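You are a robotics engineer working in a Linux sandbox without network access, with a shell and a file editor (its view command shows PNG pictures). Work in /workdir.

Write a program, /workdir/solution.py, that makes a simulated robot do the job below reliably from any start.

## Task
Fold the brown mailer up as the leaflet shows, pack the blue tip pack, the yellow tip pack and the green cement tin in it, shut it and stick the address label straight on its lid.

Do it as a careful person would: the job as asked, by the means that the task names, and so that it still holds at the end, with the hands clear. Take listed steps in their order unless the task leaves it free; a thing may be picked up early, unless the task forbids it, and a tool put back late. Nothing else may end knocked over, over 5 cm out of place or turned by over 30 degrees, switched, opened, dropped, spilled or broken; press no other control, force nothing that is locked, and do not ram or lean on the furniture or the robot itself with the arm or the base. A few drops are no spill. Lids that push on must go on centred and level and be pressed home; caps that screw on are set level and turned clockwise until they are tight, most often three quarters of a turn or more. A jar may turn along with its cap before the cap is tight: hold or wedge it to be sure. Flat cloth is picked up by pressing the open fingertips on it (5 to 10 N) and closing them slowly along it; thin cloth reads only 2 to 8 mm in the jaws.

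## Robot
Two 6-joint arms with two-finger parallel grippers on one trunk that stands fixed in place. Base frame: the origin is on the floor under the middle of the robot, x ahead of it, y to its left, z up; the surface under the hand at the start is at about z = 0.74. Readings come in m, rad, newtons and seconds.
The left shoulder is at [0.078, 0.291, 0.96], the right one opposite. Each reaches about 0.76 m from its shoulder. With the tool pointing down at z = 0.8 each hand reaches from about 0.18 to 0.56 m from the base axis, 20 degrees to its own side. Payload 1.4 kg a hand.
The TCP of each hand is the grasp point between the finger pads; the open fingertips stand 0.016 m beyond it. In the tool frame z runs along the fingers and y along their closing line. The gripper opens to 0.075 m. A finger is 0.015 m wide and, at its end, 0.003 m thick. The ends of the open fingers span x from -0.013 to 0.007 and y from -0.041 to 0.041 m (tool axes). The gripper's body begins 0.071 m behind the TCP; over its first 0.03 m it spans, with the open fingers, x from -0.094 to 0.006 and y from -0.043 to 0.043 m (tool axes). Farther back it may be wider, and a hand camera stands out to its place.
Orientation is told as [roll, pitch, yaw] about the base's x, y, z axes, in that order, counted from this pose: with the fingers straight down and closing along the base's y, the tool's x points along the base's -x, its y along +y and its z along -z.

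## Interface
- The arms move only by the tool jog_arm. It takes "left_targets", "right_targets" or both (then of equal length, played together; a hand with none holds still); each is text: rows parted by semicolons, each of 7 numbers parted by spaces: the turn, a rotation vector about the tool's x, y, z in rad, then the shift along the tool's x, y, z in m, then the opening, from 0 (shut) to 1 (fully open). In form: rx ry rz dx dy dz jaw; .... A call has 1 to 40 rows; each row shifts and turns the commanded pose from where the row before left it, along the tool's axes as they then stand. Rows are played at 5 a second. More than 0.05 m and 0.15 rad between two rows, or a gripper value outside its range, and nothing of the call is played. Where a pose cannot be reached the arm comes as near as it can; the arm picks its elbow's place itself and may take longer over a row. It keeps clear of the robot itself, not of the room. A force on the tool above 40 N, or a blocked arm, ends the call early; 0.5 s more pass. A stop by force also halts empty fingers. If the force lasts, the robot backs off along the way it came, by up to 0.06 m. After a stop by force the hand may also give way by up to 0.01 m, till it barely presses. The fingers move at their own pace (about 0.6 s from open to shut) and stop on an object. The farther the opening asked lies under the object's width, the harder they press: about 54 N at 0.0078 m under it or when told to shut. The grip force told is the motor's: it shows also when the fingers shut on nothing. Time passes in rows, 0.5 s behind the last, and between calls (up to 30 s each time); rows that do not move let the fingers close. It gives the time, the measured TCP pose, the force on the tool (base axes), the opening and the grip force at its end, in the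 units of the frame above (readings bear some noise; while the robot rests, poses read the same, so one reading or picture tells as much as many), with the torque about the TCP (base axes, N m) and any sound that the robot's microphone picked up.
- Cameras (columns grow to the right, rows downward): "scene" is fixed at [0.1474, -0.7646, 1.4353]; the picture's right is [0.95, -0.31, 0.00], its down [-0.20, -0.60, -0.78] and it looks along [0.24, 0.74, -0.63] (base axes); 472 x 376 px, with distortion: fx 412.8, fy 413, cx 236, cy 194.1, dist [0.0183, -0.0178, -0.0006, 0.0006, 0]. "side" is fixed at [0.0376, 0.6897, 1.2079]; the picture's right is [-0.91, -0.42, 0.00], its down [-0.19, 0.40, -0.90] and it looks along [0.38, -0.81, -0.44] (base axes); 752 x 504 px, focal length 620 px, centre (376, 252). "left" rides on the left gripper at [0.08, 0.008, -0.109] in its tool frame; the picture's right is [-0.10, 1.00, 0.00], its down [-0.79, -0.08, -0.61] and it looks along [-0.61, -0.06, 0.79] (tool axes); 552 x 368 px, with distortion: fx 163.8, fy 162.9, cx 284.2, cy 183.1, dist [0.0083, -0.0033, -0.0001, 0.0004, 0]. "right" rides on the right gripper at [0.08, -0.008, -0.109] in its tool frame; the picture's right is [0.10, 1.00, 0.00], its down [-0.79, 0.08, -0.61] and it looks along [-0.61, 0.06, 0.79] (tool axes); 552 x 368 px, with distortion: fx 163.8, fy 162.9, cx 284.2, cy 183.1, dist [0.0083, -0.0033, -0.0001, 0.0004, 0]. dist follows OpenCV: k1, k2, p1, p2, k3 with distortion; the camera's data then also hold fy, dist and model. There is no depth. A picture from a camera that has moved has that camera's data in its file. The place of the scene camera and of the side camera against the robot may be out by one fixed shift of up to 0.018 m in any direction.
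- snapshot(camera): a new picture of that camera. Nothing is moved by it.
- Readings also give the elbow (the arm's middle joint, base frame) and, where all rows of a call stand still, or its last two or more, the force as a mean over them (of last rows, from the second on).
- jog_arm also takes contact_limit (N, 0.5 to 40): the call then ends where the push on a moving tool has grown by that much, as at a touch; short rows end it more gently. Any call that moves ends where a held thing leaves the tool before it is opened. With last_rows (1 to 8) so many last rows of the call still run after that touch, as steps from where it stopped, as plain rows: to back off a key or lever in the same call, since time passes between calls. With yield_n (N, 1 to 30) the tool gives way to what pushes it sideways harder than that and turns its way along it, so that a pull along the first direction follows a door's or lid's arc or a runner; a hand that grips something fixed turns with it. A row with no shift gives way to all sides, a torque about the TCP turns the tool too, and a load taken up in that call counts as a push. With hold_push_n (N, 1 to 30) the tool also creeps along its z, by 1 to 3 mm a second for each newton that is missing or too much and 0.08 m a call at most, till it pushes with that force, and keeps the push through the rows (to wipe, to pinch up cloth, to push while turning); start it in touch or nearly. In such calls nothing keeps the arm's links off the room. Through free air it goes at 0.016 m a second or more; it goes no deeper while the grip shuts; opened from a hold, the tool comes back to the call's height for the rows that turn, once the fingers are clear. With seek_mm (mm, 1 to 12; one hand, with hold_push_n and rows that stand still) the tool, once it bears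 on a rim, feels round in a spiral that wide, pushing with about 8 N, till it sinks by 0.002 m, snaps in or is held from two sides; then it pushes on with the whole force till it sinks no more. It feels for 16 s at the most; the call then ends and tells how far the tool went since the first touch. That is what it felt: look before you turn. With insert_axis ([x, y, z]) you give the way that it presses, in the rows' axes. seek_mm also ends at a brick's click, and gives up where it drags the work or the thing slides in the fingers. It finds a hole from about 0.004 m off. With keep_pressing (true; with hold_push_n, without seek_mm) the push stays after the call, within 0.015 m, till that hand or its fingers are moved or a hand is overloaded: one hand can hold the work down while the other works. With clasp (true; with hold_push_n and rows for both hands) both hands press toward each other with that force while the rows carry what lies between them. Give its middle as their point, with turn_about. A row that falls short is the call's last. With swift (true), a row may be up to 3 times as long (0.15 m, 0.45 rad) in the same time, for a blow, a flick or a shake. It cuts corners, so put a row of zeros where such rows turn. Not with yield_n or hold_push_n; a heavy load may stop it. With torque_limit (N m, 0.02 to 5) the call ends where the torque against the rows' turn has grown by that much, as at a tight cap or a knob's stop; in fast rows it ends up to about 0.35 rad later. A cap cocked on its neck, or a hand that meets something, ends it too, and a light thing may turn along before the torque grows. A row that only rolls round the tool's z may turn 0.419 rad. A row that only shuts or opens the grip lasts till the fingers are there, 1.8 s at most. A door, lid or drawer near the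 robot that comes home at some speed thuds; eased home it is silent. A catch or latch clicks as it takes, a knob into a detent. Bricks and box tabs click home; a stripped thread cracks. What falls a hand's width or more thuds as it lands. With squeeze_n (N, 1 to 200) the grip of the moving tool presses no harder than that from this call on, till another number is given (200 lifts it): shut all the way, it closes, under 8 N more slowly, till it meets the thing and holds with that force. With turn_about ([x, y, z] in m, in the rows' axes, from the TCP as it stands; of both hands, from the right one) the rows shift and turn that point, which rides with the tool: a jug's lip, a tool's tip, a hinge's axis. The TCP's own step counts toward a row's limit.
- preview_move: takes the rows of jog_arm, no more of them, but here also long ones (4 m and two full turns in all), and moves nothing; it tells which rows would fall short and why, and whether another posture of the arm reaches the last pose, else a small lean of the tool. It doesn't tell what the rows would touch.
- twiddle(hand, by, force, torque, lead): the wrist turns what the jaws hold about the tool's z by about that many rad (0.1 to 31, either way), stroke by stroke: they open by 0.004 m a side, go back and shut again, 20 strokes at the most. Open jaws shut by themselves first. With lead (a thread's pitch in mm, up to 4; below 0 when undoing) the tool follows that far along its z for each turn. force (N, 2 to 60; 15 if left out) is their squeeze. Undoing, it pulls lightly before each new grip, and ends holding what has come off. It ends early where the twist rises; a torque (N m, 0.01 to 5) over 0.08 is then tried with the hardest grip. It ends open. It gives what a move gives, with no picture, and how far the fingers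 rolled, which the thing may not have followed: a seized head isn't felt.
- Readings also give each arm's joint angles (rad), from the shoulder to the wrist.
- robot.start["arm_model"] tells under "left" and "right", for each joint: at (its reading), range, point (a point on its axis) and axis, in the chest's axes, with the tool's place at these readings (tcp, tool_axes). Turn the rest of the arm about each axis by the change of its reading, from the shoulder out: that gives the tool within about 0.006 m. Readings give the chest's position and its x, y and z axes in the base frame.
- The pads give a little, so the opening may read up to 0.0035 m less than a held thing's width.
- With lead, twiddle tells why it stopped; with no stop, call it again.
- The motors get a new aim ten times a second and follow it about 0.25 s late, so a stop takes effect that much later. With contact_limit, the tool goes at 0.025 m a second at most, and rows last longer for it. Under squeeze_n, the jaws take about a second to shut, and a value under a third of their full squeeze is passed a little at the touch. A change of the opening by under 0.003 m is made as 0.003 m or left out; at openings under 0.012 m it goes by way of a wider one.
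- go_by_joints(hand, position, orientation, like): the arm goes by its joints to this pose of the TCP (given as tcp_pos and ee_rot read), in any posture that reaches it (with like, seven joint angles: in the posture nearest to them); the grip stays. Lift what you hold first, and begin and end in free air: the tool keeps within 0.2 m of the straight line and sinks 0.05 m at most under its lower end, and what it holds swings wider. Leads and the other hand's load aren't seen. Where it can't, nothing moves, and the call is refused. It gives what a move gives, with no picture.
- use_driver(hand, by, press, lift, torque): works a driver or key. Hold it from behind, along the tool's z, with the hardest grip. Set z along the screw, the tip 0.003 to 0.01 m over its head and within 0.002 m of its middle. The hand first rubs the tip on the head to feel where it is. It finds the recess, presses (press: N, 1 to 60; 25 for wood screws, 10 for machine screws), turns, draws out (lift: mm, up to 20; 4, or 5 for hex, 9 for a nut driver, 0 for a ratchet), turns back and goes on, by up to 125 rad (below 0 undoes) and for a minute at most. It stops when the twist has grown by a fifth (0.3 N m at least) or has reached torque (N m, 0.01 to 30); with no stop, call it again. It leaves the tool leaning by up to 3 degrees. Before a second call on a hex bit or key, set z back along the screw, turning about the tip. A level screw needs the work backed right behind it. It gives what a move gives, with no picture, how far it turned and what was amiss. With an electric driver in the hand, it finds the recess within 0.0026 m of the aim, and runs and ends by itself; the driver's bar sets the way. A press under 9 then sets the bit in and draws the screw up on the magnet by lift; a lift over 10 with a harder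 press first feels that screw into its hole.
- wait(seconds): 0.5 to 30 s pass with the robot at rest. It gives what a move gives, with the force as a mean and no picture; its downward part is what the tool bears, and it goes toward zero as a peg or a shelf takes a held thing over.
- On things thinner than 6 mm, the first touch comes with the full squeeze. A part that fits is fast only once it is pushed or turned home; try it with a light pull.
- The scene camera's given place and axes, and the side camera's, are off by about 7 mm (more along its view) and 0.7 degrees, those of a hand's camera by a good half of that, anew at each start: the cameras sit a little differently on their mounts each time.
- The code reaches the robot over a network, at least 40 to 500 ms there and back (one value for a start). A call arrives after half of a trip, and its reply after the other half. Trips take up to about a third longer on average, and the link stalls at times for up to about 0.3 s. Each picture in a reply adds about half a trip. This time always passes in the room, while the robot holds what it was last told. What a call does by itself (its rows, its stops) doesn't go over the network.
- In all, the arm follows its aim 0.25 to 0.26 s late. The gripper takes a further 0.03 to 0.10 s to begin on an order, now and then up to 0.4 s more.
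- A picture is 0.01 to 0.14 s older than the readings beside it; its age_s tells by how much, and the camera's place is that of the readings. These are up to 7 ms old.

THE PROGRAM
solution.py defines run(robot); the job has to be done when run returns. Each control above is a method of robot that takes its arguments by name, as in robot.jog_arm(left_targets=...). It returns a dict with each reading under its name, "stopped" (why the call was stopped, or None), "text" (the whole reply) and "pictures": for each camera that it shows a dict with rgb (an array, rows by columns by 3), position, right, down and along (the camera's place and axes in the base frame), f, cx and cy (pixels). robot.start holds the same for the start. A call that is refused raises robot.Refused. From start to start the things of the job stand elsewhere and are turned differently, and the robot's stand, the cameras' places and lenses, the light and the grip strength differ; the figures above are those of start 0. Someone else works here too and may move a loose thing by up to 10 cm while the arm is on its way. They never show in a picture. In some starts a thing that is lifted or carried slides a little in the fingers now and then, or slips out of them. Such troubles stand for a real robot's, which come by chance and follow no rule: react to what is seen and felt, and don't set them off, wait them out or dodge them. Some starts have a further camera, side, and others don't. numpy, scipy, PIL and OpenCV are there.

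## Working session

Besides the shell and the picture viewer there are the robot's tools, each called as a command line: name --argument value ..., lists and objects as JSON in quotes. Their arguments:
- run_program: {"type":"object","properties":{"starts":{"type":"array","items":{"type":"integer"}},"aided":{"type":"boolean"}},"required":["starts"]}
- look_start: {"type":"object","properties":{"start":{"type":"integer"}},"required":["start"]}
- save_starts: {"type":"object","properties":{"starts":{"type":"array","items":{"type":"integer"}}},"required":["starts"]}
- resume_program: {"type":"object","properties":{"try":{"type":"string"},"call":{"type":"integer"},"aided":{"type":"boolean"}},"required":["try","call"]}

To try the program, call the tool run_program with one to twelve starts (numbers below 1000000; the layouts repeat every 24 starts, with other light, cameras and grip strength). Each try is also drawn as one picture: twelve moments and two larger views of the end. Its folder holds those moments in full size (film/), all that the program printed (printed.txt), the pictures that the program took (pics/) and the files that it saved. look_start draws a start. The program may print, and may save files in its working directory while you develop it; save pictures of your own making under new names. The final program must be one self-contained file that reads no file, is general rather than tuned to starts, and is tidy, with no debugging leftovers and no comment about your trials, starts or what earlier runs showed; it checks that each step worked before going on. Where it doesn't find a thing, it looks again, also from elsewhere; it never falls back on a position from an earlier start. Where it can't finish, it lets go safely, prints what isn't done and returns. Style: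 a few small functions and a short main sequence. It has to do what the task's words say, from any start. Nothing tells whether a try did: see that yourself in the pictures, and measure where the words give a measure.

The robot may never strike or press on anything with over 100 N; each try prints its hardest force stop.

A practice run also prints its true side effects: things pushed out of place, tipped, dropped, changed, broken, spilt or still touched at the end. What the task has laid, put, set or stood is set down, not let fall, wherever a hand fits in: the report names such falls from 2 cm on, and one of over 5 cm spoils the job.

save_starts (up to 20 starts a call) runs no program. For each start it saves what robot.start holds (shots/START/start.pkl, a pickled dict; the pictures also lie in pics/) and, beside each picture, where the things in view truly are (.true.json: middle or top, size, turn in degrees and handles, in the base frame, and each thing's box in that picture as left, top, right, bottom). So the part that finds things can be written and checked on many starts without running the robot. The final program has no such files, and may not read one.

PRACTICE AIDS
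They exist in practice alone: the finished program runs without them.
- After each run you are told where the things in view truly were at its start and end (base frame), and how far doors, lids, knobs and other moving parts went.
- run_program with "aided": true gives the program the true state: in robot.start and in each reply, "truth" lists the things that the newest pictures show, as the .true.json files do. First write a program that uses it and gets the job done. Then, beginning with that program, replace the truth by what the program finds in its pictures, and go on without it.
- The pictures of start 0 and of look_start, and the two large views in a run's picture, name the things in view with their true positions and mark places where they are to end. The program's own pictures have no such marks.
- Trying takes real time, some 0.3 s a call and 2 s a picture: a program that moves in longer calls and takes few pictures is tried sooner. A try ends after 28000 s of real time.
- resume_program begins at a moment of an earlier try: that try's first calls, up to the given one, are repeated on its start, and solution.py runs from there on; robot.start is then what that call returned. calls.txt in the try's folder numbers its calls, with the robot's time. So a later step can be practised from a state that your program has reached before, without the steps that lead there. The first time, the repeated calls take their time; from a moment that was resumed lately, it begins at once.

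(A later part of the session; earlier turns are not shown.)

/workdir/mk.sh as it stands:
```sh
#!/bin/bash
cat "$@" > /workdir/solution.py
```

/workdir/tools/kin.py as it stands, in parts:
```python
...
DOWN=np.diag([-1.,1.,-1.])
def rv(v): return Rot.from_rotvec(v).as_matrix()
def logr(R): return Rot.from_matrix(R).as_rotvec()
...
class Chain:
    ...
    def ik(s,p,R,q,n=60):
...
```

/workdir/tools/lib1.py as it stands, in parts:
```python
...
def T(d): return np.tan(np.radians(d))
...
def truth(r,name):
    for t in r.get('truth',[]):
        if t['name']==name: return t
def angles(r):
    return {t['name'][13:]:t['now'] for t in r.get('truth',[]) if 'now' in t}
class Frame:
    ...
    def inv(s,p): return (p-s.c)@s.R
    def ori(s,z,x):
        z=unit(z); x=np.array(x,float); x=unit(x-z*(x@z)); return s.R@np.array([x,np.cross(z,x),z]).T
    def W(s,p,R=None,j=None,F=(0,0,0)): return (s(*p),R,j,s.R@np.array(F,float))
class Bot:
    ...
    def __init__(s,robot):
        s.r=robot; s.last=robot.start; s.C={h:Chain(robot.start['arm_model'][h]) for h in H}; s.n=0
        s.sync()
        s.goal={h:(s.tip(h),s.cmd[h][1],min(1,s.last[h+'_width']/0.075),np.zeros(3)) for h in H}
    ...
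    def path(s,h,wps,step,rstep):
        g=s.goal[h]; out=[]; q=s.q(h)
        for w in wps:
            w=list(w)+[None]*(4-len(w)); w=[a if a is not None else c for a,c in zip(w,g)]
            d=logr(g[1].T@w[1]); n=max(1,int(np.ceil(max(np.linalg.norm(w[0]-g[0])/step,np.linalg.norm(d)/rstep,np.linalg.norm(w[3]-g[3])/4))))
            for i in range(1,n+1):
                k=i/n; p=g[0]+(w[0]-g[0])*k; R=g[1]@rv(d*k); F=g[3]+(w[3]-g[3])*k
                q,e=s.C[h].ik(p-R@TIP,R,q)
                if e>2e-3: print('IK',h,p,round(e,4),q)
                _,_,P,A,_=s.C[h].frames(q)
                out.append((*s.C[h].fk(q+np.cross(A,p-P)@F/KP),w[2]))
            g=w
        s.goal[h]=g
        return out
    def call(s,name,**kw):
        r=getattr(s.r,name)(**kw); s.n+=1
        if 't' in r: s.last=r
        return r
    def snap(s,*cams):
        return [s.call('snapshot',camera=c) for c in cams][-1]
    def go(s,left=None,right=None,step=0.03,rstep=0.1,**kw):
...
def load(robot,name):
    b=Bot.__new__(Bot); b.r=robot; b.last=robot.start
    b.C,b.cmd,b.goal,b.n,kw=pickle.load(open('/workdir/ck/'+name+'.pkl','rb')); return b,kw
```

run_program --starts '[11]' --aided true

```text
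start 11: the program crashed; ended at 11 s after 5 calls; force stops 0; side effects: parcel is still touched; parcel front is still touched; picture: runs/011_start11/film.png
truly, at the start (base frame, m): brown mailer middle [0.421, -0.001, 0.741], turned -98.0 degrees; blue tip pack middle [0.369, 0.274, 0.749], turned -116.0 degrees; brown mailer inside top [0.425, -0.001, 0.743], turned -98.0 degrees; yellow tip pack middle [0.551, 0.285, 0.749], turned 166.0 degrees; green cement tin middle [0.632, 0.184, 0.748], turned 66.0 degrees; address label middle [0.54, -0.367, 0.815], turned -99.0 degrees; brown mailer right front ear middle [0.313, -0.107, 0.741], turned to -0.0 degrees (shut 90.0, open 0.0); brown mailer right outer wall middle [0.402, -0.135, 0.741], turned to -0.0 degrees (shut 90.0, open 0.0); brown mailer right wall top middle [0.396, -0.174, 0.741], turned to 0.0 degrees (shut 90.0, open 0.0); brown mailer right inner wall middle [0.391, -0.213, 0.741], turned to 0.0 degrees (shut 90.0, open 0.0); brown mailer front wall middle [0.329, 0.012, 0.741], turned to -0.0 degrees (shut 90.0, open 0.0); brown mailer right back ear middle [0.495, -0.133, 0.741], turned to 0.0 degrees (shut 90.0, open 0.0); brown mailer back wall middle [0.513, -0.014, 0.741], turned to -0.0 degrees (shut 90.0, open 0.0); brown mailer left front ear middle [0.347, 0.131, 0.741], turned to -0.0 degrees (shut 90.0, open 0.0); brown mailer right lid wing middle [0.587, -0.139, 0.741], turned to 0.0 degrees (shut 90.0, open 0.0); brown mailer left outer wall middle [0.439, 0.133, 0.741], turned to -0.0 degrees (shut 90.0, open 0.0)
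truly, at the end (base frame, m): brown mailer middle [0.421, -0.001, 0.741], turned -98.0 degrees; blue tip pack middle [0.369, 0.274, 0.749], turned -116.0 degrees; brown mailer inside top [0.425, -0.001, 0.743], turned -98.0 degrees; yellow tip pack middle [0.551, 0.285, 0.749], turned 166.0 degrees; green cement tin middle [0.632, 0.184, 0.748], turned 66.0 degrees; address label middle [0.54, -0.367, 0.815], turned -99.0 degrees; brown mailer back wall middle [0.513, -0.014, 0.741], turned to 0.0 degrees (shut 90.0, open 0.0); brown mailer front wall middle [0.329, 0.012, 0.742], turned to 0.0 degrees (shut 90.0, open 0.0); brown mailer left front ear middle [0.347, 0.131, 0.742], turned to 0.0 degrees (shut 90.0, open 0.0); brown mailer right back ear middle [0.495, -0.133, 0.742], turned to 0.0 degrees (shut 90.0, open 0.0); brown mailer left back ear middle [0.528, 0.105, 0.742], turned to 0.0 degrees (shut 90.0, open 0.0); brown mailer right outer wall middle [0.402, -0.135, 0.742], turned to 0.0 degrees (shut 90.0, open 0.0); brown mailer left outer wall middle [0.44, 0.133, 0.742], turned to 0.0 degrees (shut 90.0, open 0.0); brown mailer lid middle [0.603, -0.027, 0.742], turned to 0.0 degrees (shut 90.0, open 0.0); brown mailer right front ear middle [0.313, -0.107, 0.742], turned to 0.0 degrees (shut 90.0, open 0.0); brown mailer right wall top middle [0.396, -0.174, 0.742], turned to -0.0 degrees (shut 90.0, open 0.0)
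truly, parts that move: brown mailer right front ear turns from 90 (shut) to 0 (open) degrees: -0 at the start, -0 to -0 on the way, 0 at the end; brown mailer right outer wall turns from 90 (shut) to 0 (open) degrees: -0 at the start, -0 to -0 on the way, 0 at the end; brown mailer right wall top turns from 90 (shut) to 0 (open) degrees: 0 at the start, 0 to 0 on the way, -0 at the end; brown mailer right inner wall turns from 90 (shut) to 0 (open) degrees: 0 at the start, 0 to 0 on the way, 0 at the end; brown mailer front wall turns from 90 (shut) to 0 (open) degrees: -0 at the start, -0 to -0 on the way, 0 at the end; brown mailer right back ear turns from 90 (shut) to 0 (open) degrees: 0 at the start, 0 to 0 on the way, 0 at the end; brown mailer back wall turns from 90 (shut) to 0 (open) degrees: -0 at the start, -0 to -0 on the way, 0 at the end; brown mailer left front ear turns from 90 (shut) to 0 (open) degrees: -0 at the start, -0 to -0 on the way, 0 at the end
down tip [-0.0299 -0.1481  0.0043] [0.9207 0.6343 3.6   ] [-0.5631  1.1327 19.6   ] -0.0 ([0.421, -0.001, 0.741], -98.0, 0)
light tip [-0.0314 -0.1376  0.0044] [-0.6113 -1.3987  0.7   ] [-1.3259  1.5304 19.2   ] -0.0 ([0.421, -0.001, 0.741], -98.0, 0)
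push tip [-0.0297 -0.1316  0.0054] [ 4.7099  0.258  -0.2   ] [-1.9356  0.8388 17.2   ] -0.0 ([0.421, -0.001, 0.741], -98.0, 0)
push tip [-0.0306 -0.1305  0.0053] [-4.1195 -8.0517  1.    ] [-2.5838  1.8585 18.9   ] 0.0 ([0.421, -0.001, 0.741], -98.0, 0)
Traceback (most recent call last):
  File "solution.py", line 120, in run
    b.save('push')
    ~~~~~~^^^^^^^^
  File "solution.py", line 101, in save
    pickle.dump((s.C,s.cmd,s.goal,s.n,kw),open('/workdir/ck/'+name+'.pkl','wb')); print('CK',name,s.n)
    ~~~~~~~~~~~^^^^^^^^^^^^^^^^^^^^^^^^^^^^^^^^^^^^^^^^^^^^^^^^^^^^^^^^^^^^^^^^^
_pickle.PicklingError: Can't pickle <class '<run_path>.Chain'>: import of module '<run_path>' failed
```

```bash
cd /workdir; python3 - <<'E'
s=open('tools/lib1.py').read()
s=s.replace("s.C={h:Chain(robot.start['arm_model'][h]) for h in H}; s.n=0","s.am=robot.start['arm_model']; s.C={h:Chain(s.am[h]) for h in H}; s.n=0")
s=s.replace("pickle.dump((s.C,","pickle.dump((s.am,").replace("b.C,b.cmd,b.goal,b.n,kw=pickle.load(open('/workdir/ck/'+name+'.pkl','rb')); return b,kw","b.am,b.cmd,b.goal,b.n,kw=pickle.load(open('/workdir/ck/'+name+'.pkl','rb')); b.C={h:Chain(b.am[h]) for h in H}; return b,kw")
open('tools/lib1.py','w').write(s)
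E
./mk.sh tools/kin.py tools/lib1.py exp/e4.py
```

```text
(no output)
```

run_program --starts '[11]' --aided true

```text
start 11: the program ran to its end; ended at 21 s after 16 calls; force stops 0; side effects: parcel is still touched; picture: runs/012_start11/film.png
truly, at the start (base frame, m): brown mailer middle [0.421, -0.001, 0.741], turned -98.0 degrees; blue tip pack middle [0.369, 0.274, 0.749], turned -116.0 degrees; brown mailer inside top [0.425, -0.001, 0.743], turned -98.0 degrees; yellow tip pack middle [0.551, 0.285, 0.749], turned 166.0 degrees; green cement tin middle [0.632, 0.184, 0.748], turned 66.0 degrees; address label middle [0.54, -0.367, 0.815], turned -99.0 degrees; brown mailer right front ear middle [0.313, -0.107, 0.741], turned to -0.0 degrees (shut 90.0, open 0.0); brown mailer right outer wall middle [0.402, -0.135, 0.741], turned to -0.0 degrees (shut 90.0, open 0.0); brown mailer right wall top middle [0.396, -0.174, 0.741], turned to 0.0 degrees (shut 90.0, open 0.0); brown mailer right inner wall middle [0.391, -0.213, 0.741], turned to 0.0 degrees (shut 90.0, open 0.0); brown mailer front wall middle [0.329, 0.012, 0.741], turned to -0.0 degrees (shut 90.0, open 0.0); brown mailer right back ear middle [0.495, -0.133, 0.741], turned to 0.0 degrees (shut 90.0, open 0.0); brown mailer back wall middle [0.513, -0.014, 0.741], turned to -0.0 degrees (shut 90.0, open 0.0); brown mailer left front ear middle [0.347, 0.131, 0.741], turned to -0.0 degrees (shut 90.0, open 0.0); brown mailer right lid wing middle [0.587, -0.139, 0.741], turned to 0.0 degrees (shut 90.0, open 0.0); brown mailer left outer wall middle [0.439, 0.133, 0.741], turned to -0.0 degrees (shut 90.0, open 0.0)
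truly, at the end (base frame, m): brown mailer middle [0.421, -0.001, 0.741], turned -98.0 degrees; blue tip pack middle [0.369, 0.274, 0.749], turned -116.0 degrees; brown mailer inside top [0.425, -0.001, 0.743], turned -98.0 degrees; yellow tip pack middle [0.551, 0.285, 0.749], turned 166.0 degrees; green cement tin middle [0.632, 0.184, 0.748], turned 66.0 degrees; address label middle [0.54, -0.367, 0.815], turned -99.0 degrees; brown mailer back wall middle [0.513, -0.014, 0.741], turned to 0.0 degrees (shut 90.0, open 0.0); brown mailer front wall middle [0.329, 0.012, 0.742], turned to 0.5 degrees (shut 90.0, open 0.0); brown mailer left front ear middle [0.347, 0.131, 0.742], turned to -0.0 degrees (shut 90.0, open 0.0); brown mailer right back ear middle [0.495, -0.133, 0.741], turned to 0.0 degrees (shut 90.0, open 0.0); brown mailer left back ear middle [0.528, 0.105, 0.741], turned to 0.0 degrees (shut 90.0, open 0.0); brown mailer right outer wall middle [0.402, -0.135, 0.741], turned to 0.0 degrees (shut 90.0, open 0.0); brown mailer left outer wall middle [0.44, 0.133, 0.741], turned to 0.0 degrees (shut 90.0, open 0.0); brown mailer lid middle [0.603, -0.027, 0.741], turned to -0.0 degrees (shut 90.0, open 0.0); brown mailer right front ear middle [0.313, -0.107, 0.742], turned to -0.0 degrees (shut 90.0, open 0.0); brown mailer right wall top middle [0.396, -0.174, 0.742], turned to -0.0 degrees (shut 90.0, open 0.0)
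truly, parts that move: brown mailer right front ear turns from 90 (shut) to 0 (open) degrees: -0 at the start, -0 to -0 on the way, -0 at the end; brown mailer right outer wall turns from 90 (shut) to 0 (open) degrees: -0 at the start, -0 to -0 on the way, 0 at the end; brown mailer right wall top turns from 90 (shut) to 0 (open) degrees: 0 at the start, 0 to 0 on the way, -0 at the end; brown mailer right inner wall turns from 90 (shut) to 0 (open) degrees: 0 at the start, 0 to 0 on the way, 0 at the end; brown mailer front wall turns from 90 (shut) to 0 (open) degrees: -0 at the start, -0 to 5 on the way, 0.5 at the end; brown mailer right back ear turns from 90 (shut) to 0 (open) degrees: 0 at the start, 0 to 0 on the way, 0 at the end; brown mailer back wall turns from 90 (shut) to 0 (open) degrees: -0 at the start, -0 to -0 on the way, 0 at the end; brown mailer left front ear turns from 90 (shut) to 0 (open) degrees: -0 at the start, -0 to -0 on the way, -0 at the end
down tip [-0.0308 -0.1485  0.0043] [-1.798  -0.8586  3.    ] [ 0.7162 -2.2219 18.4   ] -0.0 ([0.421, -0.001, 0.741], -98.0, 0)
light tip [-0.0303 -0.1366  0.0045] [-0.7521 -1.1155  0.3   ] [-0.1145 -0.622  19.2   ] -0.0 ([0.421, -0.001, 0.741], -98.0, 0)
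push tip [-0.0306 -0.132   0.0053] [-0.63  -3.421  3.   ] [-0.3142 -1.3569 18.4   ] -0.0 ([0.421, -0.001, 0.741], -98.0, 0)
push tip [-0.0308 -0.1306  0.0061] [-1.7381 -5.5964 -0.6   ] [ 0.2227 -1.5844 17.8   ] 0.0 ([0.421, -0.001, 0.741], -98.0, 0)
CK push 5
2 tip [-0.0309 -0.1306  0.0064] [-0.0701 -5.9678 -0.2   ] [-0.0016 -0.7071 18.8   ] 0.2 ([0.421, -0.001, 0.741], -98.0, 0)
4 tip [-0.0312 -0.1304  0.007 ] [-0.5653 -6.0374 -1.3   ] [-0.1285 -0.523  18.    ] 0.6 ([0.421, -0.001, 0.741], -98.0, 0)
6 tip [-0.0312 -0.1303  0.0084] [-1.1439 -5.5128 -0.2   ] [-0.2569 -1.0459 18.4   ] 1.6 ([0.421, -0.001, 0.741], -98.0, 0)
9 tip [-0.031  -0.1303  0.0126] [ 0.2751 -3.3947 -1.3   ] [-0.3126 -0.6498 18.9   ] 5.0 ([0.421, -0.001, 0.741], -98.0, 0)
12 tip [-0.0246 -0.1154  0.0227] [-3.1614 -3.3728  0.1   ] [-0.3699 -0.9608 18.9   ] 0.5 ([0.421, -0.001, 0.741], -98.0, 0)
20 tip [-0.0255 -0.1102  0.0326] [ 0.9747 -0.4689 -0.8   ] [ 0.1981  0.0278 19.1   ] 0.5 ([0.421, -0.001, 0.741], -98.0, 0)
30 tip [-0.0278 -0.1113  0.0428] [-1.0368 -1.9634  0.4   ] [-0.2848 -0.8479 18.3   ] 0.5 ([0.421, -0.001, 0.741], -98.0, 0)
45 tip [-0.0286 -0.1014  0.0568] [-0.3544 -0.3527 -0.7   ] [-0.1301 -1.2301 19.2   ] 0.5 ([0.421, -0.001, 0.741], -98.0, 0)
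back tip [-0.0316 -0.1489  0.0372] [ 0.9239  2.0485 -0.3   ] [-0.1022 -1.4281 18.4   ] 0.5 ([0.421, -0.001, 0.741], -98.0, 0)
```

```bash
cd /workdir; cat > exp/e7.py <<'E'
def run(robot):
    b,_=load(robot,'push'); M=Frame({'centre':[0.421,-0.001],'yaw':-98})
    def tip(h): return M.inv(b.tip(h))
    def st(tag):
        a=angles(b.last); m=truth(b.last,'brown mailer')
        print(tag,'tip',tip('left'),np.round(b.last['left_wrist_force']@M.R,1),a.get('front wall'),m and (m['centre'],m['yaw'],m['tilt']))
    u=-0.03; zt=0.0043
    def arc(a,f,r=0.0745,lean=10): 
        a=np.radians(a); return M.W((u,-0.0563-r*np.cos(a),zt+r*np.sin(a)),M.ori([0,T(lean),-1],[-1,0,0]),F=(0,f*np.cos(a),-f*np.sin(a)))
    b.go(left=[arc(a,8) for a in range(0,22,3)]); st(21)
    b.go(left=[arc(a,8) for a in range(24,46,3)]); st(45)
    b.go(left=[arc(a,8) for a in range(48,61,3)]); st(60)
    b.go(left=[arc(60,0,0.08),arc(50,0,0.11)],step=0.01); st('back')
    b.call('wait',seconds=5); b.go(left=[()]); st('wait')
    b.snap('side')
E
./mk.sh tools/kin.py tools/lib1.py exp/e7.py
```

```text
(no output)
```

resume_program --try "runs/012_start11" --call 5 --aided true

```text
start 11: the program ran to its end; ended at 26 s after 7 calls; force stops 0; side effects: parcel is still touched; picture: runs/013_start11/film.png
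truly, at the start (base frame, m): brown mailer middle [0.421, -0.001, 0.741], turned -98.0 degrees; blue tip pack middle [0.369, 0.274, 0.749], turned -116.0 degrees; brown mailer inside top [0.425, -0.001, 0.743], turned -98.0 degrees; yellow tip pack middle [0.551, 0.285, 0.749], turned 166.0 degrees; green cement tin middle [0.632, 0.184, 0.748], turned 66.0 degrees; address label middle [0.54, -0.367, 0.815], turned -99.0 degrees; brown mailer right front ear middle [0.313, -0.107, 0.741], turned to -0.0 degrees (shut 90.0, open 0.0); brown mailer right outer wall middle [0.402, -0.135, 0.741], turned to -0.0 degrees (shut 90.0, open 0.0); brown mailer right wall top middle [0.396, -0.174, 0.741], turned to 0.0 degrees (shut 90.0, open 0.0); brown mailer right inner wall middle [0.391, -0.213, 0.741], turned to 0.0 degrees (shut 90.0, open 0.0); brown mailer front wall middle [0.329, 0.012, 0.741], turned to -0.0 degrees (shut 90.0, open 0.0); brown mailer right back ear middle [0.495, -0.133, 0.741], turned to 0.0 degrees (shut 90.0, open 0.0); brown mailer back wall middle [0.513, -0.014, 0.741], turned to -0.0 degrees (shut 90.0, open 0.0); brown mailer left front ear middle [0.347, 0.131, 0.741], turned to -0.0 degrees (shut 90.0, open 0.0); brown mailer right lid wing middle [0.587, -0.139, 0.741], turned to 0.0 degrees (shut 90.0, open 0.0); brown mailer left outer wall middle [0.439, 0.133, 0.741], turned to -0.0 degrees (shut 90.0, open 0.0)
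truly, at the end (base frame, m): brown mailer middle [0.425, -0.002, 0.741], turned -99.0 degrees; blue tip pack middle [0.369, 0.274, 0.749], turned -116.0 degrees; brown mailer inside top [0.429, -0.003, 0.743], turned -99.0 degrees; yellow tip pack middle [0.551, 0.285, 0.749], turned 166.0 degrees; green cement tin middle [0.632, 0.184, 0.748], turned 66.0 degrees; address label middle [0.54, -0.367, 0.815], turned -99.0 degrees; brown mailer back wall middle [0.517, -0.017, 0.741], turned to 0.0 degrees (shut 90.0, open 0.0); brown mailer front wall middle [0.334, 0.013, 0.742], turned to 0.2 degrees (shut 90.0, open 0.0); brown mailer right back ear middle [0.496, -0.135, 0.742], turned to 0.0 degrees (shut 90.0, open 0.0); brown mailer left front ear middle [0.354, 0.131, 0.742], turned to 0.0 degrees (shut 90.0, open 0.0); brown mailer left back ear middle [0.535, 0.102, 0.742], turned to 0.1 degrees (shut 90.0, open 0.0); brown mailer right outer wall middle [0.404, -0.135, 0.742], turned to 0.0 degrees (shut 90.0, open 0.0); brown mailer left outer wall middle [0.447, 0.131, 0.741], turned to 0.0 degrees (shut 90.0, open 0.0); brown mailer lid middle [0.607, -0.032, 0.741], turned to -0.0 degrees (shut 90.0, open 0.0); brown mailer right front ear middle [0.316, -0.106, 0.742], turned to -0.0 degrees (shut 90.0, open 0.0); brown mailer right wall top middle [0.397, -0.175, 0.742], turned to -0.0 degrees (shut 90.0, open 0.0)
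truly, parts that move: brown mailer right front ear turns from 90 (shut) to 0 (open) degrees: -0 at the start, -0 to -0 on the way, -0 at the end; brown mailer right outer wall turns from 90 (shut) to 0 (open) degrees: -0 at the start, -0 to -0 on the way, 0 at the end; brown mailer right wall top turns from 90 (shut) to 0 (open) degrees: 0 at the start, 0 to 0 on the way, -0 at the end; brown mailer right inner wall turns from 90 (shut) to 0 (open) degrees: 0 at the start, 0 to 0 on the way, 0 at the end; brown mailer front wall turns from 90 (shut) to 0 (open) degrees: -0 at the start, -0 to 0.2 on the way, 0.2 at the end; brown mailer right back ear turns from 90 (shut) to 0 (open) degrees: 0 at the start, 0 to 0 on the way, 0 at the end; brown mailer back wall turns from 90 (shut) to 0 (open) degrees: -0 at the start, -0 to -0 on the way, 0 at the end; brown mailer left front ear turns from 90 (shut) to 0 (open) degrees: -0 at the start, -0 to -0 on the way, 0 at the end
21 tip [-0.0161 -0.0875  0.0384] [ 0.2  0.1 -0.5] 0.2 ([0.425, -0.002, 0.741], -99.0, 0)
45 tip [-0.0217 -0.0843  0.0551] [-5.1 -3.8 -0.1] 0.2 ([0.425, -0.002, 0.741], -99.0, 0)
60 tip [-0.0256 -0.08    0.061 ] [-1.  -1.8  0.5] 0.2 ([0.425, -0.002, 0.741], -99.0, 0)
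back tip [-0.029  -0.1252  0.0871] [ 3.2  3.9 -0.7] 0.2 ([0.425, -0.002, 0.741], -99.0, 0)
wait tip [-0.0292 -0.1254  0.0869] [ 1.3  1.8 -0.2] 0.2 ([0.425, -0.002, 0.741], -99.0, 0)
```

```bash
cd /workdir; cat > exp/e8.py <<'E'
def run(robot):
    b=Bot(robot); M=Frame(truth(robot.start,'brown mailer'))
    RR=M.ori([-T(35),0,-1],[1,0,0]); u=-0.03
    b.go(left=[M.W((u,-0.145,0.2),M.ori([0,0,-1],[-1,0,0]),0)],right=[M.W((u+0.045,0.045,0.2),RR,0),M.W((u+0.045,0.045,0.02))])
    b.go(right=[M.W((u+0.045,0.045,0.005)),M.W((u+0.045,0.045,0.005),F=(0,0,-22))],step=0.008)
    for lean,jaw,f in ((0,0,6),(-10,0,6),(-20,0,6),(8,1,6),(20,1,6)):
        M=Frame(truth(b.last,'brown mailer'))
        R=M.ori([0,T(lean),-1],[-1,0,0]); y=M.R.T@R[:,1]; off=y*np.sign(y[1])*0.039*jaw
        def W(v,z,F=(0,0,0)): return M.W(np.array([u,v,z])+off,R,jaw,F)
        def tip(): return M.inv(b.tip('left'))-off
        b.go(left=[W(-0.145,0.06),W(-0.145,0.02)])
        b.go(left=[W(-0.145,0.004,(0,0,-3))],step=0.008); zt=tip()[2]
        b.go(left=[W(-0.145,zt,(0,0,-0.5)),W(-0.131,zt,(0,0,-1)),W(-0.131,zt,(0,3,-1.5)),W(-0.131,zt,(0,f,-1.5))],step=0.005)
        t=tip(); r=-0.0563-t[1]; o=[]
        def arc(a): a=np.radians(a); return W(-0.0563-r*np.cos(a),zt+r*np.sin(a),(0,f*np.cos(a),-f*np.sin(a)))
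        for A in ((2,4,6),(8,10,12),(15,18,21),(24,27,30)):
            b.go(left=[arc(a) for a in A]); o.append(angles(b.last).get('front wall'))
            if o[-1] is not None and o[-1]<1: break
        b.go(left=[W(-0.135,0.05),W(-0.16,0.06)])
        print(lean,jaw,f,'zt',round(zt,4),t,o,'rest',angles(b.last).get('front wall'))
        if angles(b.last).get('front wall',0)>4:
            b.go(left=[W(-0.16,0.08),W(-0.118,0.08),W(-0.118,0.008,(0,0,-8)),W(-0.118,0.05)]); print('flattened',angles(b.last).get('front wall'))
E
./mk.sh tools/kin.py tools/lib1.py exp/e8.py
```

```text
(no output)
```

run_program --starts '[11]' --aided true

```text
start 11: the program crashed; ended at 22 s after 13 calls; force stops 0; side effects: parcel is still touched; picture: runs/014_start11/film.png
truly, at the start (base frame, m): brown mailer middle [0.421, -0.001, 0.741], turned -98.0 degrees; blue tip pack middle [0.369, 0.274, 0.749], turned -116.0 degrees; brown mailer inside top [0.425, -0.001, 0.743], turned -98.0 degrees; yellow tip pack middle [0.551, 0.285, 0.749], turned 166.0 degrees; green cement tin middle [0.632, 0.184, 0.748], turned 66.0 degrees; address label middle [0.54, -0.367, 0.815], turned -99.0 degrees; brown mailer right front ear middle [0.313, -0.107, 0.741], turned to -0.0 degrees (shut 90.0, open 0.0); brown mailer right outer wall middle [0.402, -0.135, 0.741], turned to -0.0 degrees (shut 90.0, open 0.0); brown mailer right wall top middle [0.396, -0.174, 0.741], turned to 0.0 degrees (shut 90.0, open 0.0); brown mailer right inner wall middle [0.391, -0.213, 0.741], turned to 0.0 degrees (shut 90.0, open 0.0); brown mailer front wall middle [0.329, 0.012, 0.741], turned to -0.0 degrees (shut 90.0, open 0.0); brown mailer right back ear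 middle [0.495, -0.133, 0.741], turned to 0.0 degrees (shut 90.0, open 0.0); brown mailer back wall middle [0.513, -0.014, 0.741], turned to -0.0 degrees (shut 90.0, open 0.0); brown mailer left front ear middle [0.347, 0.131, 0.741], turned to -0.0 degrees (shut 90.0, open 0.0); brown mailer right lid wing middle [0.587, -0.139, 0.741], turned to 0.0 degrees (shut 90.0, open 0.0); brown mailer left outer wall middle [0.439, 0.133, 0.741], turned to -0.0 degrees (shut 90.0, open 0.0)
truly, at the end (base frame, m): brown mailer middle [0.43, -0.003, 0.741], turned -101.0 degrees; blue tip pack middle [0.369, 0.274, 0.749], turned -116.0 degrees; brown mailer inside top [0.434, -0.004, 0.743], turned -101.0 degrees; yellow tip pack middle [0.551, 0.285, 0.749], turned 166.0 degrees; green cement tin middle [0.632, 0.184, 0.748], turned 66.0 degrees; address label middle [0.54, -0.367, 0.815], turned -99.0 degrees; brown mailer back wall middle [0.522, -0.021, 0.741], turned to -0.0 degrees (shut 90.0, open 0.0); brown mailer front wall middle [0.339, 0.015, 0.742], turned to 0.3 degrees (shut 90.0, open 0.0); brown mailer left front ear middle [0.363, 0.132, 0.742], turned to 0.0 degrees (shut 90.0, open 0.0); brown mailer right back ear middle [0.497, -0.138, 0.742], turned to 0.0 degrees (shut 90.0, open 0.0); brown mailer right outer wall middle [0.405, -0.135, 0.742], turned to 0.0 degrees (shut 90.0, open 0.0); brown mailer lid middle [0.611, -0.038, 0.742], turned to 0.0 degrees (shut 90.0, open 0.0); brown mailer right wall top middle [0.397, -0.175, 0.742], turned to 0.0 degrees (shut 90.0, open 0.0); brown mailer left back ear middle [0.543, 0.098, 0.742], turned to 0.0 degrees (shut 90.0, open 0.0); brown mailer left outer wall middle [0.456, 0.13, 0.742], turned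 to 0.1 degrees (shut 90.0, open 0.0); brown mailer right front ear middle [0.318, -0.104, 0.742], turned to 0.0 degrees (shut 90.0, open 0.0)
truly, parts that move: brown mailer right front ear turns from 90 (shut) to 0 (open) degrees: -0 at the start, -0 to -0 on the way, 0 at the end; brown mailer right outer wall turns from 90 (shut) to 0 (open) degrees: -0 at the start, -0 to -0 on the way, 0 at the end; brown mailer right wall top turns from 90 (shut) to 0 (open) degrees: 0 at the start, 0 to 0 on the way, 0 at the end; brown mailer right inner wall turns from 90 (shut) to 0 (open) degrees: 0 at the start, 0 to 0 on the way, 0 at the end; brown mailer front wall turns from 90 (shut) to 0 (open) degrees: -0 at the start, -0 to 4.3 on the way, 0.3 at the end; brown mailer right back ear turns from 90 (shut) to 0 (open) degrees: 0 at the start, 0 to 0 on the way, 0 at the end; brown mailer back wall turns from 90 (shut) to 0 (open) degrees: -0 at the start, -0 to -0 on the way, -0 at the end; brown mailer left front ear turns from 90 (shut) to 0 (open) degrees: -0 at the start, -0 to -0 on the way, 0 at the end
NOTE right hand out of reach, approached as far as the arm can: row 6 (row 6: the arm would meet the other arm; short by 0.017 m and 0.052 rad)
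0 0 6 zt 0.0021 [-0.0331 -0.1254  0.0034] [1.8, 4.3, 0.3] rest 0.3
NOTE left hand out of reach, approached as far as the arm can: row 4 (row 4: the arm would meet the other arm; short by 0.003 m and 0.0 rad)
Traceback (most recent call last):
  File "solution.py", line 121, in run
    b.go(left=[arc(a) for a in A]); o.append(angles(b.last).get('front wall'))
    ~~~~^^^^^^^^^^^^^^^^^^^^^^^^^^
  File "solution.py", line 96, in go
    r=s.call('jog_arm',**a,**kw)
  File "solution.py", line 80, in call
    r=getattr(s.r,name)(**kw); s.n+=1
Refused: row 1 steps farther than a row can; nothing moved
```

```bash
cd /workdir; python3 - <<'E'
s=open('tools/lib1.py').read()
s=s.replace("""        s.goal[h]=g
        return out""","""        s.goal[h]=g
        fine=[]; p0,R0=s.cmd[h]
        for p,R,j in out:
            d=logr(R0.T@R); n=int(max(np.linalg.norm(p-p0)/0.048,np.linalg.norm(d)/0.145))+1
            fine+=[(p0+(p-p0)*i/n,R0@rv(d*i/n),j) for i in range(1,n+1)]; p0,R0=p,R
        return fine""")
open('tools/lib1.py','w').write(s)
E
cat > exp/e8.py <<'E'
def run(robot):
    b=Bot(robot); M=Frame(truth(robot.start,'brown mailer'))
    RR=M.ori([-T(25),T(15),-1],[1,-1,0])
    b.go(left=[M.W((-0.265,0,0.2),M.ori([0,T(10),-1],[0,-1,0]),0)],right=[M.W((0.03,0.0,0.2),RR,0),M.W((0.03,0.0,0.02))])
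    b.go(right=[M.W((0.03,0.0,0.005)),M.W((0.03,0.0,0.005),F=(0,0,-22))],step=0.008)
    for lean,jaw,f in ((0,0,5),):
        R=M.ori([T(lean),0,-1],[0,-1,0]); y=M.R.T@R[:,1]; off=y*np.sign(y[0])*0.039*jaw
        def W(u,z,F=(0,0,0)): return M.W(np.array([u,0,z])+off,R,jaw,F)
        def tip(): return M.inv(b.tip('left'))-off
        def A(): a=angles(b.last); return [a.get('left '+k) for k in ('outer wall','wall top','inner wall')]
        b.go(left=[W(-0.265,0.06),W(-0.265,0.02)])
        b.go(left=[W(-0.265,0.004,(0,0,-3))],step=0.008); zt=tip()[2]
        b.go(left=[W(-0.265,zt,(0,0,-0.5)),W(-0.253,zt,(0,0,-1)),W(-0.253,zt,(3,0,-1.5)),W(-0.253,zt,(f,0,-1.5))],step=0.005)
        t=tip(); r=-0.098-t[0]; print(zt,t)
        def arc(a): a=np.radians(a); return W(-0.098-r*np.cos(a),zt+r*np.sin(a),(f*np.cos(a),0,-f*np.sin(a)))
        for k in ((1,2,3),(4,5,6),(8,10,12),(14,16,18),(20,22,24),(26,28,30)):
            b.go(left=[arc(a) for a in k]); print(k[-1],tip(),A())
        b.snap('side')
        b.go(left=[W(-0.24,0.09),W(-0.27,0.09)]); print('rest',A())
        b.call('wait',seconds=5); b.go(left=[()]); print('rest',A())
E
./mk.sh tools/kin.py tools/lib1.py exp/e8.py
```

```text
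(no output)
```

run_program --starts '[11]' --aided true

```text
start 11: the program ran to its end; ended at 27 s after 15 calls; force stops 0; side effects: parcel is still touched; picture: runs/015_start11/film.png
truly, at the start (base frame, m): brown mailer middle [0.421, -0.001, 0.741], turned -98.0 degrees; blue tip pack middle [0.369, 0.274, 0.749], turned -116.0 degrees; brown mailer inside top [0.425, -0.001, 0.743], turned -98.0 degrees; yellow tip pack middle [0.551, 0.285, 0.749], turned 166.0 degrees; green cement tin middle [0.632, 0.184, 0.748], turned 66.0 degrees; address label middle [0.54, -0.367, 0.815], turned -99.0 degrees; brown mailer right front ear middle [0.313, -0.107, 0.741], turned to -0.0 degrees (shut 90.0, open 0.0); brown mailer right outer wall middle [0.402, -0.135, 0.741], turned to -0.0 degrees (shut 90.0, open 0.0); brown mailer right wall top middle [0.396, -0.174, 0.741], turned to 0.0 degrees (shut 90.0, open 0.0); brown mailer right inner wall middle [0.391, -0.213, 0.741], turned to 0.0 degrees (shut 90.0, open 0.0); brown mailer front wall middle [0.329, 0.012, 0.741], turned to -0.0 degrees (shut 90.0, open 0.0); brown mailer right back ear middle [0.495, -0.133, 0.741], turned to 0.0 degrees (shut 90.0, open 0.0); brown mailer back wall middle [0.513, -0.014, 0.741], turned to -0.0 degrees (shut 90.0, open 0.0); brown mailer left front ear middle [0.347, 0.131, 0.741], turned to -0.0 degrees (shut 90.0, open 0.0); brown mailer right lid wing middle [0.587, -0.139, 0.741], turned to 0.0 degrees (shut 90.0, open 0.0); brown mailer left outer wall middle [0.439, 0.133, 0.741], turned to -0.0 degrees (shut 90.0, open 0.0)
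truly, at the end (base frame, m): brown mailer middle [0.421, -0.001, 0.741], turned -98.0 degrees; blue tip pack middle [0.369, 0.274, 0.749], turned -116.0 degrees; brown mailer inside top [0.425, -0.001, 0.743], turned -98.0 degrees; yellow tip pack middle [0.551, 0.285, 0.749], turned 166.0 degrees; green cement tin middle [0.632, 0.184, 0.748], turned 66.0 degrees; address label middle [0.54, -0.367, 0.815], turned -99.0 degrees; brown mailer right outer wall middle [0.402, -0.135, 0.741], turned to 0.0 degrees (shut 90.0, open 0.0); brown mailer front wall middle [0.329, 0.012, 0.741], turned to 0.0 degrees (shut 90.0, open 0.0); brown mailer back wall middle [0.513, -0.014, 0.741], turned to 0.0 degrees (shut 90.0, open 0.0); brown mailer left inner wall middle [0.45, 0.211, 0.742], turned to 0.0 degrees (shut 90.0, open 0.0); brown mailer right front ear middle [0.313, -0.107, 0.741], turned to 0.0 degrees (shut 90.0, open 0.0); brown mailer right back ear middle [0.495, -0.133, 0.741], turned to 0.0 degrees (shut 90.0, open 0.0); brown mailer right wall top middle [0.396, -0.174, 0.741], turned to -0.0 degrees (shut 90.0, open 0.0); brown mailer left wall top middle [0.445, 0.172, 0.742], turned to 0.0 degrees (shut 90.0, open 0.0); brown mailer left outer wall middle [0.439, 0.133, 0.742], turned to 0.0 degrees (shut 90.0, open 0.0); brown mailer right inner wall middle [0.391, -0.213, 0.741], turned to -0.0 degrees (shut 90.0, open 0.0)
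truly, parts that move: brown mailer right front ear turns from 90 (shut) to 0 (open) degrees: -0 at the start, -0 to -0 on the way, 0 at the end; brown mailer right outer wall turns from 90 (shut) to 0 (open) degrees: -0 at the start, -0 to -0 on the way, 0 at the end; brown mailer right wall top turns from 90 (shut) to 0 (open) degrees: 0 at the start, 0 to 0 on the way, -0 at the end; brown mailer right inner wall turns from 90 (shut) to 0 (open) degrees: 0 at the start, 0 to 0 on the way, -0 at the end; brown mailer front wall turns from 90 (shut) to 0 (open) degrees: -0 at the start, -0 to -0 on the way, 0 at the end; brown mailer right back ear turns from 90 (shut) to 0 (open) degrees: 0 at the start, 0 to 0 on the way, 0 at the end; brown mailer back wall turns from 90 (shut) to 0 (open) degrees: -0 at the start, -0 to -0 on the way, 0 at the end; brown mailer left front ear turns from 90 (shut) to 0 (open) degrees: -0 at the start, -0 to -0 on the way, 0 at the end
0.0013001999991992808 [-0.2457  0.0007  0.0001]
3 [-0.2233 -0.0029  0.0041] [0.0, 0.0, 0.0]
6 [-0.2206 -0.0021  0.0122] [0.0, 0.0, 0.0]
12 [-0.2187 -0.0029  0.0265] [0.0, 0.0, 0.0]
18 [-0.2147 -0.0028  0.0394] [0.0, 0.0, 0.0]
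24 [-0.2099 -0.0031  0.0529] [0.0, 0.0, 0.0]
30 [-0.2027 -0.0026  0.0661] [0.0, 0.0, 0.0]
rest [0.0, 0.0, 0.0]
rest [0.0, 0.0, 0.0]
```

```bash
cd /workdir
cat > exp/e9.py <<'E'
def tool(tilt,az,spin=0):
    return rv([0,0,np.radians(az)])@rv([0,-np.radians(tilt),0])@rv([0,0,np.radians(spin)])@DOWN
def run(robot):
    b=Bot(robot); m=truth(robot.start,'brown mailer'); M=Frame(m); rng=np.random.default_rng(1); D=[]
    Z=np.zeros(3)
    for h,o,sg in (('left','right',1),('right','left',-1)):
        b.go(**{h:[(b.tip(h)*[1,1,0]+[0,0,1.0],)],o:[(b.tip(o)*[1,1,0]+[0,0,1.0],)]})
        b.go(**{o:[(np.array([0.27,-sg*0.5,1.0]),tool(0,-sg*40),0)]})
        k=0
        while k<16:
            p=M(rng.uniform(-0.15,0.15),rng.uniform(-0.1,0.15),rng.uniform(0.04,0.2) if k>2 else 0.2)
            az=np.degrees(np.arctan2(p[1]-sg*0.3,p[0]-0.06))
            R=tool(rng.uniform(-15,35),az+rng.uniform(-40,40),rng.uniform(-70,70))
            q,e=b.C[h].ik(p-R@TIP,R,b.q(h)); cam=p+R@[0.08,0,-0.125]
            if e>1e-3 or cam[0]<0.22 or (np.minimum(q-b.C[h].rng[:,0],b.C[h].rng[:,1]-q)<0.15).any(): continue
            if min((p+R@c)[2] for c in ([-.095,.07,-.06],[-.095,-.07,-.06],[0,.04,0],[0,-.04,0]))<0.765: continue
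            j=float(k%2)
            b.go(**{h:[(b.goal[h][0]+[0,0,0.04],),(p+[0,0,0.04],R,j),(p,),(),()]})
            r=b.snap(h); k+=1
            D.append((h,{k:v for k,v in b.last.items() if k not in('pictures','truth')},r['pictures'][h]))
    pickle.dump((m,robot.start['arm_model'],D),open('views.pkl','wb'))
E
./mk.sh tools/kin.py tools/lib1.py exp/e9.py
```

```text
(no output)
```

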